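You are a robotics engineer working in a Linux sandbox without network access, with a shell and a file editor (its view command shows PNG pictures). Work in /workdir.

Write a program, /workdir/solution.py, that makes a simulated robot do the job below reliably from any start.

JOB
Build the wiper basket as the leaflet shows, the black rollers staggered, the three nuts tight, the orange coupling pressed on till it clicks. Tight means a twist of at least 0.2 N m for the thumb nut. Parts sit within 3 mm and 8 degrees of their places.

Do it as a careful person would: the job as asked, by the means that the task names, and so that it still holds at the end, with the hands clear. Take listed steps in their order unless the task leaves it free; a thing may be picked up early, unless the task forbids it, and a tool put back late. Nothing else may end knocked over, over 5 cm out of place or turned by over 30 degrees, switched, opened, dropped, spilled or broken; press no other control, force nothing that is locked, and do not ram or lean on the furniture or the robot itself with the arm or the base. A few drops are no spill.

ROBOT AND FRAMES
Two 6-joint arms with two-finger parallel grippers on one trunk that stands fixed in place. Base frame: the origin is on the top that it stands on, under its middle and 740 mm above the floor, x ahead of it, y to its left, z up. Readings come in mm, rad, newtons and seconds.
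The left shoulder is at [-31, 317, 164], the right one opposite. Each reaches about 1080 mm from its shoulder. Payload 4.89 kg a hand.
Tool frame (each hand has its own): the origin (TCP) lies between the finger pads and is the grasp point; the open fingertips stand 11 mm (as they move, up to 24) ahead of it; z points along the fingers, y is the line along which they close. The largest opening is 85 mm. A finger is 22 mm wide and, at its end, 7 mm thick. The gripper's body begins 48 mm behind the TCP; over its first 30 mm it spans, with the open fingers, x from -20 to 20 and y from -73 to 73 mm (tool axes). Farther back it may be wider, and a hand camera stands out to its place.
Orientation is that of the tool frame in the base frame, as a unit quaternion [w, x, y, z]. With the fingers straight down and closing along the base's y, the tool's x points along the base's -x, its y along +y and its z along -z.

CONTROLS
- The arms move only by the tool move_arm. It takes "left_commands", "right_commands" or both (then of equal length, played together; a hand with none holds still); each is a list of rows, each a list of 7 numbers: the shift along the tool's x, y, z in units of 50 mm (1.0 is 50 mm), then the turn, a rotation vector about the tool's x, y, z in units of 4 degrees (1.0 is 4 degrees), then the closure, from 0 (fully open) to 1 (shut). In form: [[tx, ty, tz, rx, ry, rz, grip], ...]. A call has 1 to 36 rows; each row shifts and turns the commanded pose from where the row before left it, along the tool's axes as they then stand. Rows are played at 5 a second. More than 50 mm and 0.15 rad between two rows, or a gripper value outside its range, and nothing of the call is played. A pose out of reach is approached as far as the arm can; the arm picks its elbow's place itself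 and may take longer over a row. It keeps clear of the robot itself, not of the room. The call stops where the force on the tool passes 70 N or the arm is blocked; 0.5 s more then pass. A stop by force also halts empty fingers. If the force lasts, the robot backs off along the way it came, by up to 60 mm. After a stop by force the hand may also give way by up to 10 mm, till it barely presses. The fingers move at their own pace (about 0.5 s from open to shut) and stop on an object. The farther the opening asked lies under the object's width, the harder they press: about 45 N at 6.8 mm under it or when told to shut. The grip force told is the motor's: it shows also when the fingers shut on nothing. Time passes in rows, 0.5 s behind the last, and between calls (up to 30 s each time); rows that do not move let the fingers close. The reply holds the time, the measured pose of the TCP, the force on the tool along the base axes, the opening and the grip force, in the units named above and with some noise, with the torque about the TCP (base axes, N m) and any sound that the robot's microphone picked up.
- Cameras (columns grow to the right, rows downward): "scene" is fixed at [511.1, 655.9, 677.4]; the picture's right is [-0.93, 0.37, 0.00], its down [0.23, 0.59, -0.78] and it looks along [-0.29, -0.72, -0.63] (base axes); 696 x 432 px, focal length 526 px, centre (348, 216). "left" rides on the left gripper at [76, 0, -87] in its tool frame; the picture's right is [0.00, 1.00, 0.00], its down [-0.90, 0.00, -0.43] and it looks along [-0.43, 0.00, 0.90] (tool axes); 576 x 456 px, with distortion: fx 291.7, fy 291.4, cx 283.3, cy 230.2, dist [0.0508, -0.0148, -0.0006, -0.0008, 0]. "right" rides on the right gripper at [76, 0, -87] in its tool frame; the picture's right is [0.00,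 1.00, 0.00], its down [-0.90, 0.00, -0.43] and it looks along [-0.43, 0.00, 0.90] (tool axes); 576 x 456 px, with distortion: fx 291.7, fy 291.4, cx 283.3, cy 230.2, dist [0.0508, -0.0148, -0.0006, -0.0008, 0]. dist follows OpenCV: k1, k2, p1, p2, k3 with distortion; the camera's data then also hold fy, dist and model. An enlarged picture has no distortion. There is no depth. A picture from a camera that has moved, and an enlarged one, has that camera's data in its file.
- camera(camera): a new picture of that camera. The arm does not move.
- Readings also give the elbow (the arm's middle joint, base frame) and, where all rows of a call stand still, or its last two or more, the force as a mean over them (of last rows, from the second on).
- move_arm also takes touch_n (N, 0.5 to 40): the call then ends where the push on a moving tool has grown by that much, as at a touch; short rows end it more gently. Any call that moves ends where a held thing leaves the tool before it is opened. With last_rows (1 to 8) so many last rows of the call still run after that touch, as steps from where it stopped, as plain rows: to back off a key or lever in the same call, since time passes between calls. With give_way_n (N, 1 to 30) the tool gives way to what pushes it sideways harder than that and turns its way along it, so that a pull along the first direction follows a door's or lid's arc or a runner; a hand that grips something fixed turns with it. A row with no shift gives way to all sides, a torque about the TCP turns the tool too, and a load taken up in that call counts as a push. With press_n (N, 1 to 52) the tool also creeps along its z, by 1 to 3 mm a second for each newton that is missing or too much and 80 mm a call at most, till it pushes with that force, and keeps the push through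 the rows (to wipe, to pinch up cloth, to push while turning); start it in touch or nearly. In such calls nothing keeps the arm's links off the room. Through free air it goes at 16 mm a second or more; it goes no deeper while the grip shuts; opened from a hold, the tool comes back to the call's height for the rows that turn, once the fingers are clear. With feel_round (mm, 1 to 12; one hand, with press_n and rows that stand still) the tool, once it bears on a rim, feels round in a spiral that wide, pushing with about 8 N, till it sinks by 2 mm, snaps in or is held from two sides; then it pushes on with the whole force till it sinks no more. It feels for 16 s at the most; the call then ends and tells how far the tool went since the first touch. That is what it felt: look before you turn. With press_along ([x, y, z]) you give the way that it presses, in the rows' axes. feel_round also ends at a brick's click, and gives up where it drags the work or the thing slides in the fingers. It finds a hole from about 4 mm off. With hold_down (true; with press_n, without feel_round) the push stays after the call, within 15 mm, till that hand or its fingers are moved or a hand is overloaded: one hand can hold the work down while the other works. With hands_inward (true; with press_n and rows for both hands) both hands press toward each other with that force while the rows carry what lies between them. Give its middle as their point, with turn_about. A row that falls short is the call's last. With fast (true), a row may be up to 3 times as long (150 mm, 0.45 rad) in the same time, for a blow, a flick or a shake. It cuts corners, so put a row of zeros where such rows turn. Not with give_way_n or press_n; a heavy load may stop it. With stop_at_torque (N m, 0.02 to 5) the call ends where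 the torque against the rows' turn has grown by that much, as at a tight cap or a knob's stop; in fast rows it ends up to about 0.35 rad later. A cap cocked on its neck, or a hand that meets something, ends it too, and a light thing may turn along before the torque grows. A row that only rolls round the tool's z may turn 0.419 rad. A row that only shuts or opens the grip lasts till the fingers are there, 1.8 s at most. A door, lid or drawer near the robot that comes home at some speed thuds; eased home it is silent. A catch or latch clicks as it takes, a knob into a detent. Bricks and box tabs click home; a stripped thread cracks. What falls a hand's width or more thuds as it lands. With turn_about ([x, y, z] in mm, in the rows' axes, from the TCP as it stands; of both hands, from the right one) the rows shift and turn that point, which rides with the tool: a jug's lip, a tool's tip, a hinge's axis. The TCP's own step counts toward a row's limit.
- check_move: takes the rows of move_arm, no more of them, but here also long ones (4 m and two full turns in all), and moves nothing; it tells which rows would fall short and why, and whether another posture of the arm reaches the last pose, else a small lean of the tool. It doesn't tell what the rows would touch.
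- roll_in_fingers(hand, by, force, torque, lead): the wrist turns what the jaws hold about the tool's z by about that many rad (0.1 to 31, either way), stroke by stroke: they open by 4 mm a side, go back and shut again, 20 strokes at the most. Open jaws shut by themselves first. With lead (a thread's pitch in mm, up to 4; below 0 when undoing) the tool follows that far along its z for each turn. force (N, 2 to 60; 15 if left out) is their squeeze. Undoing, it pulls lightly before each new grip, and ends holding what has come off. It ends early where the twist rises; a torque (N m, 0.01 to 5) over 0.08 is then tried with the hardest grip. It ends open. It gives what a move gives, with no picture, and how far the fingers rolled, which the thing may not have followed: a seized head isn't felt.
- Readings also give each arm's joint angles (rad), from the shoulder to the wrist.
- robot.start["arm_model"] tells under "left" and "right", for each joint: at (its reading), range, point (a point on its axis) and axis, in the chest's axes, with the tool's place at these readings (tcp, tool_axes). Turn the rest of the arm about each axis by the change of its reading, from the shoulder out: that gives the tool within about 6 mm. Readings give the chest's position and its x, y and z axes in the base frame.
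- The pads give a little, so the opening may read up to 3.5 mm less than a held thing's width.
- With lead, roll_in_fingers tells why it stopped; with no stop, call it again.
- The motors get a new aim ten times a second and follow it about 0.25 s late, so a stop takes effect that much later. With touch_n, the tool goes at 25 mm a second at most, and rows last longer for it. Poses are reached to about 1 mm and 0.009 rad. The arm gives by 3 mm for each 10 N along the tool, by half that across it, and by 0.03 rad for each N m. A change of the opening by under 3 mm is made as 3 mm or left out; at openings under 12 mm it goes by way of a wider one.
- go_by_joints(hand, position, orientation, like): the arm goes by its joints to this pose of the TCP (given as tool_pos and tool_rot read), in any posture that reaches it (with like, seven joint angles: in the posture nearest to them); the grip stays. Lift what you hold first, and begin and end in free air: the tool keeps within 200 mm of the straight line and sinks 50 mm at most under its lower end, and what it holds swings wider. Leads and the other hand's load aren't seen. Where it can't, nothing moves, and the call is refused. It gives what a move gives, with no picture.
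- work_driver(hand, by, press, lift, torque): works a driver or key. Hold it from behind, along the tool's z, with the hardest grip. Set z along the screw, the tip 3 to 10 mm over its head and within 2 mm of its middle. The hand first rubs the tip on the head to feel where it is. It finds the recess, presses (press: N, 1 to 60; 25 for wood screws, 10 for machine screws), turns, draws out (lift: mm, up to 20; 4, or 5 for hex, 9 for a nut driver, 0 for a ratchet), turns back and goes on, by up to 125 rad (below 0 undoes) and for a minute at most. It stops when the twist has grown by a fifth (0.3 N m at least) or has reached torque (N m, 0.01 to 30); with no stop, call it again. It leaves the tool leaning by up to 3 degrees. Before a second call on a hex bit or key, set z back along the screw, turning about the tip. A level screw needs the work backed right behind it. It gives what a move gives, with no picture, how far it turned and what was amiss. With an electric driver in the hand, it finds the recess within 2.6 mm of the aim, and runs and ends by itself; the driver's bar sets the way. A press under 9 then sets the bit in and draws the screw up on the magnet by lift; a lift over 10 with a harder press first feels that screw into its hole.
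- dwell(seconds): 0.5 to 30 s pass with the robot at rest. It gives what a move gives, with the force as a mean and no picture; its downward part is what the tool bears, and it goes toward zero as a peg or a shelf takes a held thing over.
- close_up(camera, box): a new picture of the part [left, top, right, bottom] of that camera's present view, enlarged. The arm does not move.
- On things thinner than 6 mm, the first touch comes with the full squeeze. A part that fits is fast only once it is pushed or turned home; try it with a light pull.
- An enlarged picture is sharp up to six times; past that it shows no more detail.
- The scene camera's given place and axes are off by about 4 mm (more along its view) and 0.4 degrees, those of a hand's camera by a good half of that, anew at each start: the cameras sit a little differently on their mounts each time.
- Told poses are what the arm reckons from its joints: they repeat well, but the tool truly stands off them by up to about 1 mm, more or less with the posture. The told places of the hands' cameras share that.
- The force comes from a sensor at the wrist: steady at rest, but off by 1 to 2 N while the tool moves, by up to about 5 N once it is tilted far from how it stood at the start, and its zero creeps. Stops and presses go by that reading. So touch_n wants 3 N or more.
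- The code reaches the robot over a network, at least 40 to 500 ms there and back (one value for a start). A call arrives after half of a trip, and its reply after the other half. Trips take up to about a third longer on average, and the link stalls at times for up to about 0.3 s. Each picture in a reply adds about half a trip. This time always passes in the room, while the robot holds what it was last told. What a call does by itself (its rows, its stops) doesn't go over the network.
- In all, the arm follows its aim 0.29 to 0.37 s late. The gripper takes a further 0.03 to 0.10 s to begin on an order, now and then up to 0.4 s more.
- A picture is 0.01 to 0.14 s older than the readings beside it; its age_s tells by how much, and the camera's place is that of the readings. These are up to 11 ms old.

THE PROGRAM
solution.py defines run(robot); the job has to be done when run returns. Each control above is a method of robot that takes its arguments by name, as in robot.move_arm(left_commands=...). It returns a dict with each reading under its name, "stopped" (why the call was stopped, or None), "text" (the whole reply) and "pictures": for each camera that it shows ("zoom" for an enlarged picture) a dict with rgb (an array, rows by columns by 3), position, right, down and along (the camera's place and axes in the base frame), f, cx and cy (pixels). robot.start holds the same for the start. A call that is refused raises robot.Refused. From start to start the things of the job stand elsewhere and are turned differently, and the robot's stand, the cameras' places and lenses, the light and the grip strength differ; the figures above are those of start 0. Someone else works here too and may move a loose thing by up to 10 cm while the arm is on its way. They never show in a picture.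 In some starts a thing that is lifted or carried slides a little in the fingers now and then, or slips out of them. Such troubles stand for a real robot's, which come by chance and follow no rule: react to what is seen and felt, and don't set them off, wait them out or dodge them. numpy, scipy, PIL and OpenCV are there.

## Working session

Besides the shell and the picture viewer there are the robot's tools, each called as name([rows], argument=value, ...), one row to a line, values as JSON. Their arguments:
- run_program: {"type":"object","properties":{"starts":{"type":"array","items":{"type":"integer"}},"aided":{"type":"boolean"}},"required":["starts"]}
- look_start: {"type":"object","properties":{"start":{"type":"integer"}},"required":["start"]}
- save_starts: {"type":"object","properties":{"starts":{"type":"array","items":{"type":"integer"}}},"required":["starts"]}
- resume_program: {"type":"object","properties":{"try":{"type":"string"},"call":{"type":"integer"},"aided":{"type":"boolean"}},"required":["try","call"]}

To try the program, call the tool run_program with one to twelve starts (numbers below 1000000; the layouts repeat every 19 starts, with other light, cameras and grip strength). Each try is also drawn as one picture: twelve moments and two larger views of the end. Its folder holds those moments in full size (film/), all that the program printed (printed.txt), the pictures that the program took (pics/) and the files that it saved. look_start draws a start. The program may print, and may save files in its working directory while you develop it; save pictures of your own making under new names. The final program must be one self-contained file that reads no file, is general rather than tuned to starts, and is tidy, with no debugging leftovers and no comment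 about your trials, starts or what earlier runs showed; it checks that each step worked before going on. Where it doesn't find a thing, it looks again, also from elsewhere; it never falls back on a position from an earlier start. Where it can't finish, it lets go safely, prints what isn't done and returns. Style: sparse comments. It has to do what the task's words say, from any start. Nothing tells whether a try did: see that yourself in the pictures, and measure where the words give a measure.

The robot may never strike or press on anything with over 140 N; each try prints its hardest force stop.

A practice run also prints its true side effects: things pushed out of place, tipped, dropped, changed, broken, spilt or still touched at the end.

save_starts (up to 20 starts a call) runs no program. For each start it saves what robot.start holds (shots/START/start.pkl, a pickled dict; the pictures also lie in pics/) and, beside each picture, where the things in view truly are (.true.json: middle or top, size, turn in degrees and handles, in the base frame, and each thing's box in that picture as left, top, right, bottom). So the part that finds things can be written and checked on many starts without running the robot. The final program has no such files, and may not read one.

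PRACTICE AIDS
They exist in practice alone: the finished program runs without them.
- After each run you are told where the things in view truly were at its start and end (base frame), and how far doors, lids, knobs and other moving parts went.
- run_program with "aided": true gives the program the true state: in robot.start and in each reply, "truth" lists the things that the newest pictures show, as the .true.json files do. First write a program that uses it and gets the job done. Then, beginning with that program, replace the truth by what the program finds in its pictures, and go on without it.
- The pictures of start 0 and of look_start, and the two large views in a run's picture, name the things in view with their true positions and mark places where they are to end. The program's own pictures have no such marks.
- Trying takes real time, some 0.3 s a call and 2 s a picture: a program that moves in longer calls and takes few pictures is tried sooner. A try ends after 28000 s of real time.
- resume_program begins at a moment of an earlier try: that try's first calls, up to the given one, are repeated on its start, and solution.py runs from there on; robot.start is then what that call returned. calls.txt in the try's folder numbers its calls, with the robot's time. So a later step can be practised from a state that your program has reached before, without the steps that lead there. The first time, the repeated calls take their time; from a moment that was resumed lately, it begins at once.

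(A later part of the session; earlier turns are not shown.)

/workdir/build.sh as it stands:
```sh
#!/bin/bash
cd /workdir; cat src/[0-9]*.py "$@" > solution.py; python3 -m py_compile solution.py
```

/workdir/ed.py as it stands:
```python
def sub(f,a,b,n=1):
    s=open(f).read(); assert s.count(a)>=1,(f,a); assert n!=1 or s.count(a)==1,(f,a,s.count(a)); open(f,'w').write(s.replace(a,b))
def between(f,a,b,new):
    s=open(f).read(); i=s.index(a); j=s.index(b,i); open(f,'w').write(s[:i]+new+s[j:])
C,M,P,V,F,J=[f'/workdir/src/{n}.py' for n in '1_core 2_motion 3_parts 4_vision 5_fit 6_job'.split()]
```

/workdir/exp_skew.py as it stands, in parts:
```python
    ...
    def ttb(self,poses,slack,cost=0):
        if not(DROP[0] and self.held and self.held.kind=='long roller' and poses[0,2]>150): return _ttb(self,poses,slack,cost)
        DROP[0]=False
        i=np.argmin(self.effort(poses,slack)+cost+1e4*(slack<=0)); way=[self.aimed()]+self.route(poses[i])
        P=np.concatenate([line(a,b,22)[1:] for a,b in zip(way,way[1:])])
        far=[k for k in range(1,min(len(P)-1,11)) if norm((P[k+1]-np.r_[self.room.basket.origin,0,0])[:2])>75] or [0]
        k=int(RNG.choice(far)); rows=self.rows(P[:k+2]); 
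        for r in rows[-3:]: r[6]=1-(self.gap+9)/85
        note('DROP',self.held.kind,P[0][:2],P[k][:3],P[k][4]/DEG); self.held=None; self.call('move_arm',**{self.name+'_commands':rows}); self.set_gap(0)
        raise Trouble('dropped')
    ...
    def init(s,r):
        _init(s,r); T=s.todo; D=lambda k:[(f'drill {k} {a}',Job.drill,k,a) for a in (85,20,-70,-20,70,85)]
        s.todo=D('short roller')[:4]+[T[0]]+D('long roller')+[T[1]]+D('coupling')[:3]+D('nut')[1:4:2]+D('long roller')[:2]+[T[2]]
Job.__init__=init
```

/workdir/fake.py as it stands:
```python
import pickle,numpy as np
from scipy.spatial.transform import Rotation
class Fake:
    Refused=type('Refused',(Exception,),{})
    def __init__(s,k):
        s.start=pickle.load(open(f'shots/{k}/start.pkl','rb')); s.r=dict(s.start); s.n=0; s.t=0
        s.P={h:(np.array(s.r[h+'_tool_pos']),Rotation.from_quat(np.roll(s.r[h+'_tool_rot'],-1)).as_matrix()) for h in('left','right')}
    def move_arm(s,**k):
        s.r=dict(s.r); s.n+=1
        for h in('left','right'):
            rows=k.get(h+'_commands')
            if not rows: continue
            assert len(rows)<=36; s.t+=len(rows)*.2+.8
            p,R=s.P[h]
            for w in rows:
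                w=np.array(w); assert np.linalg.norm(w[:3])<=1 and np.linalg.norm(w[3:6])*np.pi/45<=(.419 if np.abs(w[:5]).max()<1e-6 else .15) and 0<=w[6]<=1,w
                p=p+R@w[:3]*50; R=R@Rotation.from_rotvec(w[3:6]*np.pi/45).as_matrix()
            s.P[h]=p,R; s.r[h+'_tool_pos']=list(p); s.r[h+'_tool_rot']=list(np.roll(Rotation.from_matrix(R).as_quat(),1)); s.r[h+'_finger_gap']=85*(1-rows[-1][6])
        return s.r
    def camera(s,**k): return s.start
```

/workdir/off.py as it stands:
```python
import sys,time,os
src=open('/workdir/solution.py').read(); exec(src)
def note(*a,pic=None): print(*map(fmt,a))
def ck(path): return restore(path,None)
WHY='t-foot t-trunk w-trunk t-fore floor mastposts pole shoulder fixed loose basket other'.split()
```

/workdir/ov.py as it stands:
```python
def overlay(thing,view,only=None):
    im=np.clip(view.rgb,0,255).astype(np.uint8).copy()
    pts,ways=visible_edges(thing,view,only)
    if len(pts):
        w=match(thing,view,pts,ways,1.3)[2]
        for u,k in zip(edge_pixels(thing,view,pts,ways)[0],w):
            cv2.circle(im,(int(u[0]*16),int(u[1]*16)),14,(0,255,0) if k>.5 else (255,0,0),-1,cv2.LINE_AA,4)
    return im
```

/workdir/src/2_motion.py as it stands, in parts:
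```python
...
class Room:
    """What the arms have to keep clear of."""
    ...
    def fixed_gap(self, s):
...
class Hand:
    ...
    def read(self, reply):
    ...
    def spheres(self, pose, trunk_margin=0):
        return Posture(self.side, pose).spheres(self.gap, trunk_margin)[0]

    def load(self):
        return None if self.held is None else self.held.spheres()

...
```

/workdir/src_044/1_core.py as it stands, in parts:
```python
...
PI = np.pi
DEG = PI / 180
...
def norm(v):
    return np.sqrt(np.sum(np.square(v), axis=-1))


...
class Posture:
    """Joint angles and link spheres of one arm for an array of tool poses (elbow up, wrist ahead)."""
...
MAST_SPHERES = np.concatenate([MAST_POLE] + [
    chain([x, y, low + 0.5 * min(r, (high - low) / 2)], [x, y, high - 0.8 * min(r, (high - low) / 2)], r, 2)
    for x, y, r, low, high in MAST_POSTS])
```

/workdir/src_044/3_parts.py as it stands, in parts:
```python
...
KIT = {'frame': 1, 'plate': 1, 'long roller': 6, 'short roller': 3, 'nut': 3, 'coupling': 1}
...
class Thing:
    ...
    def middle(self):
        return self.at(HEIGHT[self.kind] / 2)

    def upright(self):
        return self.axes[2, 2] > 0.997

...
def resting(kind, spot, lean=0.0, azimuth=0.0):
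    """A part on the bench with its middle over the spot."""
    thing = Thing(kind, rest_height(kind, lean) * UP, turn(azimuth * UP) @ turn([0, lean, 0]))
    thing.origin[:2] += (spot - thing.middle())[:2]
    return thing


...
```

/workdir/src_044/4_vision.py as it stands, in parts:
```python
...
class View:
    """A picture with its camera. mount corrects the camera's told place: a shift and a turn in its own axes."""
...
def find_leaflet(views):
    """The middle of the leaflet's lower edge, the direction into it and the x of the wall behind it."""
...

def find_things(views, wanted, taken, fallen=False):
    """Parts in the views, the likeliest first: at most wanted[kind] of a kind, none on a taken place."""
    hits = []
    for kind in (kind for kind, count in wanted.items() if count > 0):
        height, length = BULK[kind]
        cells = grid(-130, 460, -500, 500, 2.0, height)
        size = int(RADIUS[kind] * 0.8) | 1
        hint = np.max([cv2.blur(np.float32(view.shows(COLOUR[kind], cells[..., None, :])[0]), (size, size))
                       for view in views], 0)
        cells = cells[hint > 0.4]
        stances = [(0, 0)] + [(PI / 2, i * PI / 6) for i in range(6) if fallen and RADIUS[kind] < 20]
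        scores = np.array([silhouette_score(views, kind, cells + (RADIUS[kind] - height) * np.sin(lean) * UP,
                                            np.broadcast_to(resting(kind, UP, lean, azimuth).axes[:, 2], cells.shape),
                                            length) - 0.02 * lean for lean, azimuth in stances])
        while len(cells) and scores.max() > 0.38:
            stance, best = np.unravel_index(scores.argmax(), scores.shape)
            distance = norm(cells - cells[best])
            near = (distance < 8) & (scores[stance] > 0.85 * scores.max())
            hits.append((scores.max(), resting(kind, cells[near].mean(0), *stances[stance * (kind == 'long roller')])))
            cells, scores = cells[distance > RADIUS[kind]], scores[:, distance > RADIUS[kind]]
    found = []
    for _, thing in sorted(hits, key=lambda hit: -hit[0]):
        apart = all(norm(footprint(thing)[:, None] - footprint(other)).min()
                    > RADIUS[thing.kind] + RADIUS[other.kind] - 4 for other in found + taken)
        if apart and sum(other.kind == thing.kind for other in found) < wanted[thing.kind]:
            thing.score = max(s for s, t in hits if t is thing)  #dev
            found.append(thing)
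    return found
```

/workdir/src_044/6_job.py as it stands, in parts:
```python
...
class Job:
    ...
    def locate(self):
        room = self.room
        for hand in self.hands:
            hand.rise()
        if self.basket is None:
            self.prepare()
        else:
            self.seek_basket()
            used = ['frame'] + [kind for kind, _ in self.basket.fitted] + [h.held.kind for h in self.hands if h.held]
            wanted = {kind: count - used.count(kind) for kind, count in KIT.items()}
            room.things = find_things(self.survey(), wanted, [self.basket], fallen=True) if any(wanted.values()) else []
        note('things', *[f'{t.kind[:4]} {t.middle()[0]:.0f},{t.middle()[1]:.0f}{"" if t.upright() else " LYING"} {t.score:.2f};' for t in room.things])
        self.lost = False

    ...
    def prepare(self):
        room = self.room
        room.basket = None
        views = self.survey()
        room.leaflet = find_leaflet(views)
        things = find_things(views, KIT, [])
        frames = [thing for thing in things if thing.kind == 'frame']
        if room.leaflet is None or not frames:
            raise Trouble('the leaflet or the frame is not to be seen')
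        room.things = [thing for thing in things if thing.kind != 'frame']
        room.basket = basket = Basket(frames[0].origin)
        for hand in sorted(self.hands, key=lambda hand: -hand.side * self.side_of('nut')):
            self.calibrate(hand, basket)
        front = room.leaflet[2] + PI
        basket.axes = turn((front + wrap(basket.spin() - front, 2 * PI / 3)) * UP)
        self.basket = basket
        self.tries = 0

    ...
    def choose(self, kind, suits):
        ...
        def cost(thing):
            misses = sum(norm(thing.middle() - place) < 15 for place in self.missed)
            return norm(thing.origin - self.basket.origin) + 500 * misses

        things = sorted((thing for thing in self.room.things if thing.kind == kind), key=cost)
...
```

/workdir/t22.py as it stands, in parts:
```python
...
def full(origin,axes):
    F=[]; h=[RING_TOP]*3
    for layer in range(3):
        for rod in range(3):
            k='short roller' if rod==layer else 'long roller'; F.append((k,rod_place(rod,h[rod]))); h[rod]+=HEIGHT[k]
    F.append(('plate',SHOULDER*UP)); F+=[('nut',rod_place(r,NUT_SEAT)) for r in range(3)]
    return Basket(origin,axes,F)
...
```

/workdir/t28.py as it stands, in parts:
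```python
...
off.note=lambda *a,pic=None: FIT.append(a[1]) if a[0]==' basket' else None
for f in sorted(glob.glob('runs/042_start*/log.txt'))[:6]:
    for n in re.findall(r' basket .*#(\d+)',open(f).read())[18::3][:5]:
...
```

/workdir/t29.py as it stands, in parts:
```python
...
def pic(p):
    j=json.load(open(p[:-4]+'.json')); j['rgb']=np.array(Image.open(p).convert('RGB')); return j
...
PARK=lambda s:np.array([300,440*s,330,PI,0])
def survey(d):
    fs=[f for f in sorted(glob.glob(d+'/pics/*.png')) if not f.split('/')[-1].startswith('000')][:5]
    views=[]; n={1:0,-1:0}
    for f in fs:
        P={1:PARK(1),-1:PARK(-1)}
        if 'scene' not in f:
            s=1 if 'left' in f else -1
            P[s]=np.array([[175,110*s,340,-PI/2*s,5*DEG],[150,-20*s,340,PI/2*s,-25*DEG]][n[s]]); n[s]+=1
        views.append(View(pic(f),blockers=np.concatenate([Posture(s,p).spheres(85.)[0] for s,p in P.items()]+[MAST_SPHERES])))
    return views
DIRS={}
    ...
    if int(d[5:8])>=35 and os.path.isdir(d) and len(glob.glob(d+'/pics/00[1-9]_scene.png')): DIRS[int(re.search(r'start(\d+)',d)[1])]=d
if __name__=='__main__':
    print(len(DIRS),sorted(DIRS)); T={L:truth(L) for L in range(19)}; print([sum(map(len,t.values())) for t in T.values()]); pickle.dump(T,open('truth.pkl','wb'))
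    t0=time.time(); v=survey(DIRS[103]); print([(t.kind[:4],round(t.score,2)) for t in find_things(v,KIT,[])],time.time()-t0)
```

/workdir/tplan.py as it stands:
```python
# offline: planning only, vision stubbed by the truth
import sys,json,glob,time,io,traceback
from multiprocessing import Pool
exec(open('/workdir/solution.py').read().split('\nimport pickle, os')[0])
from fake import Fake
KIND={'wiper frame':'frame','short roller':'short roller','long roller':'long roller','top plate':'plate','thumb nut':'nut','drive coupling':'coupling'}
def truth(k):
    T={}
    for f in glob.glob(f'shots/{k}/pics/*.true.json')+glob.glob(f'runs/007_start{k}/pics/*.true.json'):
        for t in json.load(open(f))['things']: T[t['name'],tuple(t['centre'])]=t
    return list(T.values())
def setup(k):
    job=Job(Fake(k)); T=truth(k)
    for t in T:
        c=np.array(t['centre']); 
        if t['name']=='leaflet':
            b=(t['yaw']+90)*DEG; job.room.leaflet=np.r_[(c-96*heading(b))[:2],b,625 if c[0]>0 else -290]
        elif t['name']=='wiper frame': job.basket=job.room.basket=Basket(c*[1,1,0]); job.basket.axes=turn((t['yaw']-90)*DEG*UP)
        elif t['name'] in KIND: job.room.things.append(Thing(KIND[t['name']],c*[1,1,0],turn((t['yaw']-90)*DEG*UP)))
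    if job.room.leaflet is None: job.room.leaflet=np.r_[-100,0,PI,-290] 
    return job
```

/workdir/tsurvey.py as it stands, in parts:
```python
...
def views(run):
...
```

```bash
cd /workdir; python3 - <<'E'
from ed import *
sub(V,'''def find_things(views, wanted, taken, fallen=False):
    """Parts in the views, the likeliest first: at most wanted[kind] of a kind, none on a taken place."""
    hits = []
''','''def find_things(views, wanted, room, missed=(), fallen=False):
    """The likeliest parts on the free bench, at most wanted[kind] of a kind; missed places count for less."""
    hits, taken = [], [room.basket] if room.basket else []
''')
sub(V,'''        cells = cells[hint > 0.4]
''','''        cells = cells[hint > 0.4]
        cells = cells[room.fixed_gap(np.c_[cells, np.full(len(cells), 6)][:, None]) > 0]
''')
sub(V,"scores.max() > 0.38:","scores.max() > 0.25:")
sub(V,'''            hits.append((scores.max(), resting(kind, cells[near].mean(0), *stances[stance * (kind == 'long roller')])))
''','''            thing = resting(kind, cells[near].mean(0), *stances[stance * (kind == 'long roller')])
            hits.append((scores.max() - 0.25 * (misses(thing, missed) > 0), thing))
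''')
sub(V,'''def find_things(''','''def misses(thing, missed):
    return sum(norm(thing.middle() - place) < 15 for place in missed)


def find_things(''')
sub(J,'''            misses = sum(norm(thing.middle() - place) < 15 for place in self.missed)
            return norm(thing.origin - self.basket.origin) + 500 * misses
''','''            return norm(thing.origin - self.basket.origin) + 500 * misses(thing, self.missed)
''')
sub(J,'''            room.things = find_things(self.survey(), wanted, [self.basket], fallen=True) if any(wanted.values()) else []
''','''            views = self.survey() if any(wanted.values()) else []
            room.things = find_things(views, wanted, room, self.missed, fallen=True)
''')
sub(J,"things = find_things(views, KIT, [])","things = find_things(views, KIT, room)")
E
./build.sh dev.py; cat > t30.py <<'E'
import t29,off,inspect
from t29 import *
T=pickle.load(open('truth.pkl','rb'))
for L,k,c in ((2,'long roller',[204,328]),(8,'short roller',[172,334]),(9,'short roller',[199,375])):
    if all(norm(np.subtract(c,x))>5 for x in T[L][k]): T[L][k].append(c)
def evaluate(starts,kinds):
    hi={k:[] for k in kinds}; lo={k:[] for k in kinds}
    for n in starts:
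        v=survey(DIRS[n]); room=Room(); room.leaflet=find_leaflet(v); t=T[n%19]
        if room.leaflet is None: print('no leaflet',n)
        found=off.find_things(v,KIT,room)
        for k in kinds:
            for c in t[k]:
                s=max([f.score for f in found if f.kind==k and norm(f.middle()[:2]-c)<12],default=0); lo[k].append((round(float(s),2),n,tuple(map(int,c))))
        rest=off.find_things(v,{'long roller':14,'short roller':6},room)
        for f in rest:
            if all(norm(f.middle()[:2]-c)>=12 for c in t[f.kind]): hi[f.kind].append((round(float(f.score),2),n,tuple(map(int,f.middle()[:2]))))
    for k in kinds: print(k,'\n  true ',*sorted(lo[k])[:4],'\n  false',*sorted(hi[k])[::-1][:12])
if __name__=='__main__': evaluate(sorted(DIRS),list(KIT))
E
time timeout 575 python3 t30.py
```

```text
frame 
  true  (0.63, 8, (208, 19)) (0.67, 233, (198, 41)) (0.78, 129, (206, -10)) (0.8, 120, (217, -1)) 
  false
plate 
  true  (0.76, 233, (238, -103)) (0.78, 120, (231, -156)) (0.83, 56, (300, -188)) (0.84, 11, (59, 141)) 
  false
long roller 
  true  (0.37, 103, (211, 262)) (0.44, 8, (211, 262)) (0.45, 103, (131, 281)) (0.45, 211, (314, 300)) 
  false (0.46, 228, (297, 78)) (0.46, 7, (98, -12)) (0.45, 231, (145, 60)) (0.45, 209, (297, 84)) (0.45, 209, (244, 124)) (0.45, 53, (237, -2)) (0.44, 138, (229, 53)) (0.44, 117, (146, 58)) (0.43, 226, (122, 60)) (0.43, 224, (237, -4)) (0.43, 223, (251, 58)) (0.43, 221, (226, 24))
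short roller 
  true  (0.43, 107, (8, 171)) (0.43, 107, (60, 289)) (0.44, 107, (129, 237)) (0.45, 236, (172, 334)) 
  false (0.32, 11, (-60, 373)) (0.26, 7, (-38, -48)) (0.25, 60, (365, 347))
nut 
  true  (0.34, 228, (297, 81)) (0.42, 209, (297, 81)) (0.43, 213, (304, 117)) (0.45, 209, (243, 123)) 
  false
coupling 
  true  (0.52, 219, (218, 361)) (0.6, 223, (297, -210)) (0.64, 10, (218, 361)) (0.67, 137, (160, 338)) 
  false
real	3m57.621s
user	3m52.491s
sys	0m19.025s
```

```bash
cd /workdir; diff -r src_044 src; grep -n "find_things" tplan.py t3.py
```

```text
diff -r src_044/2_motion.py src/2_motion.py
357,358c357,360
<         above = shifted(self.aimed(), (270 - self.pose[2]) * UP)
<         if self.pose[2] < 260 and self.slack(above) > 0 and self.passable([self.aimed(), above]):
---
>         """Goes straight up: over the leaflet's top while its place is unknown, later where there is room."""
>         blind = self.room.leaflet is None
>         above = shifted(self.aimed(), ((self.parking[2] if blind else 270) - self.pose[2]) * UP)
>         if above[2] > self.pose[2] + 10 and (blind or self.slack(above) > 0 and self.passable([self.aimed(), above])):
diff -r src_044/4_vision.py src/4_vision.py
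190,192c190,196
< def find_things(views, wanted, taken, fallen=False):
<     """Parts in the views, the likeliest first: at most wanted[kind] of a kind, none on a taken place."""
<     hits = []
---
> def misses(thing, missed):
>     return sum(norm(thing.middle() - place) < 15 for place in missed)
> 
> 
> def find_things(views, wanted, room, missed=(), fallen=False):
>     """The likeliest parts on the free bench, at most wanted[kind] of a kind; missed places count for less."""
>     hits, taken = [], [room.basket] if room.basket else []
199a204
>         cells = cells[room.fixed_gap(np.c_[cells, np.full(len(cells), 6)][:, None]) > 0]
204c209
<         while len(cells) and scores.max() > 0.38:
---
>         while len(cells) and scores.max() > 0.25:
208c213,214
<             hits.append((scores.max(), resting(kind, cells[near].mean(0), *stances[stance * (kind == 'long roller')])))
---
>             thing = resting(kind, cells[near].mean(0), *stances[stance * (kind == 'long roller')])
>             hits.append((scores.max() - 0.25 * (misses(thing, missed) > 0), thing))
diff -r src_044/6_job.py src/6_job.py
164c164,165
<             room.things = find_things(self.survey(), wanted, [self.basket], fallen=True) if any(wanted.values()) else []
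---
>             views = self.survey() if any(wanted.values()) else []
>             room.things = find_things(views, wanted, room, self.missed, fallen=True)
189c190
<         things = find_things(views, KIT, [])
---
>         things = find_things(views, KIT, room)
358,359c359
<             misses = sum(norm(thing.middle() - place) < 15 for place in self.missed)
<             return norm(thing.origin - self.basket.origin) + 500 * misses
---
>             return norm(thing.origin - self.basket.origin) + 500 * misses(thing, self.missed)
```

```bash
cd /workdir; cat > t31.py <<'E'
from t29 import *
def later(d,k):
    job=ck(f'{d}/ck_{k:02d}.pkl'); room=job.room
    L=open(d+'/log.txt').read(); n_surveys=L[:L.index(f'=== ck {k} ')].count(' things')
    fs=sorted(glob.glob(d+'/pics/*.png')); sc=[i for i,f in enumerate(fs) if 'scene' in f and '/000' not in f][n_surveys]
    ahead,sw=[(0,0),(0,0),(60,.4),(25,-.4)][job.tries%4]; views=[]; n={1:0,-1:0}
    for f in fs[sc:sc+5]:
        P={1:PARK(1),-1:PARK(-1)}
        if 'zoom' in f: break
        if 'scene' not in f:
            s=1 if 'left' in f else -1
            P[s]=np.array([[175+ahead,110*s,340,(sw-PI/2)*s,5*DEG],[150+ahead,-20*s,340,(sw+PI/2)*s,-25*DEG]][n[s]]); n[s]+=1
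        views.append(View(pic(f),blockers=np.concatenate([Posture(s,p).spheres(85.)[0] for s,p in P.items()]+[MAST_SPHERES,job.basket.spheres()])))
    used=['frame']+[k for k,_ in job.basket.fitted]; wanted={k:c-used.count(k) for k,c in KIT.items()}; wanted['long roller']+=2
    print(d[5:],k,*[f'{t.middle()[0]:.0f},{t.middle()[1]:.0f}{"" if t.upright() else "L"}:{t.score:.2f}' for t in find_things(views,wanted,room,job.missed,fallen=True) if t.kind=='long roller'],flush=True)
for s,ks in ((11,(19,21)),(53,(23,25,27))):
    for k in ks: later(f'runs/043_start{s}',k)
for s in (5,7,8,50):
    d=f'runs/043_start{s}'; L=open(d+'/log.txt').read(); ks=[int(k) for k in re.findall(r'=== ck (\d+) call \S+ LOCATE',L)]
    later(d,ks[-1])
E
timeout 500 python3 t31.py
```

```text
043_start11 19 344,-93L:0.38 -118,64L:0.36 368,6L:0.32
043_start11 21 368,39L:0.38 345,-93L:0.38 -117,200L:0.35
043_start53 23 355,84:0.37 353,295L:0.27 -63,80L:0.27
043_start53 25 353,83:0.41 -58,358L:0.28 404,-94L:0.28
043_start53 27 355,84:0.42 -63,105L:0.33 -66,-109L:0.31
043_start5 19 316,-28:0.79 420,-159L:0.29 -64,-80L:0.28
043_start7 25 258,252L:0.57 418,-226L:0.28 -60,355L:0.27
043_start8 23 -67,-107L:0.33 -63,104L:0.29 330,67L:0.28
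043_start50 19 114,164L:0.57 -66,-80L:0.28 -78,-347L:0.27
```

```bash
cd /workdir; python3 - <<'E'
from ed import *
between(M,"            for start, end in zip(*(lambda p:","            last = goal",'''            stations = np.linspace(last, goal, pieces + 1)
            for start, end in zip(stations, stations[1:]):
                count = int(np.ceil(need / pieces)) + (2 if need > 0.3 else 1)
                steps = np.minimum(np.minimum(np.arange(1, count + 1), np.arange(count, 0, -1)), 3)
                if steps.max() * need / pieces > steps.sum():
                    steps = np.r_[steps[:count // 2], steps.max(), steps[count // 2:]]
                if len(calls[-1]) + len(steps) > 35:
                    calls.append([])
                calls[-1] += list(start + np.outer(np.cumsum(steps) / steps.sum(), end - start))
''')
E
sed -n 156,184p src/2_motion.py; ./build.sh dev.py; for s in 0 8; do timeout 250 python3 t3.py $s 2>&1 | tail -2 | cut -c1-160; done; python3 final.py; cp solution.py final_047.py; cp -r src src_047; grep -nE "note\(|#dev|open\(|pickle" solution.py; grep -n "#" solution.py | grep -v -- "-----" | cut -c1-150
```

```text
    def follow(self, waypoints, pace=None, **options):
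        """Goes straight from one waypoint to the next, easing in and out."""
        pace = pace or (36.0 if self.held is None else 26.0)
        calls, last = [[]], self.aimed()
        for goal in waypoints:
            need = max(norm(goal[:3] - last[:3]) / pace, np.hypot(*(goal - last)[3:]) / 0.135)
            pieces = int(need / 30) + 1
            stations = np.linspace(last, goal, pieces + 1)
            for start, end in zip(stations, stations[1:]):
                count = int(np.ceil(need / pieces)) + (2 if need > 0.3 else 1)
                steps = np.minimum(np.minimum(np.arange(1, count + 1), np.arange(count, 0, -1)), 3)
                if steps.max() * need / pieces > steps.sum():
                    steps = np.r_[steps[:count // 2], steps.max(), steps[count // 2:]]
                if len(calls[-1]) + len(steps) > 35:
                    calls.append([])
                calls[-1] += list(start + np.outer(np.cumsum(steps) / steps.sum(), end - start))
            last = goal
        for poses in calls:
            stopped = self.play(poses + poses[-1:], **options)
            if stopped:
                return stopped
            if norm(poses[-1][:3] - self.position) > 6 or abs(wrap(poses[-1][3] - self.pose[3])) > 0.06:
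                return SHORT
        return None

    def near(self, pose):
        """The pose with its yaw unwound toward the present one."""
        pose = np.array(pose, float)
        pose[3] = self.pose[3] + wrap(pose[3] - self.pose[3])
 0 left 0 asides 1 r55/8p r55/8p r55/8p sim 620 cpu 28 34@185 33@185 
 8 left 0 asides 2 l42/5g l42/5g r54/5g sim 623 cpu 24 34@185 34@185 
unused def run
undefined set()
1885 lines; long: []
550:            # A push that was let off leaves the commanded pose behind the readings.
596:# Outlines (radius, height) of the turned parts, anticlockwise round the material.
615:# The leans of its axis, in degrees, at which a part may come to rest after a fall.
910:# Where the bulk of a standing part lies: the height of its middle, and its length.
1174:# How a standing part is taken: its width there, the height of the grip's middle, how far the fingertips
1175:# reach past that, and the height that they have to stay above.
1181:# Turns of the jaws away from square to a lying part, for where there is no room for a proper grip.
1183:# The tool's tilts, in degrees, at which the camera guides a part well enough to its place.
1481:            # The coupling's two close rims can be mistaken for each other.
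1833:        # The plate has play on the studs, so the stub's place is taken from the plate's own edges.
```

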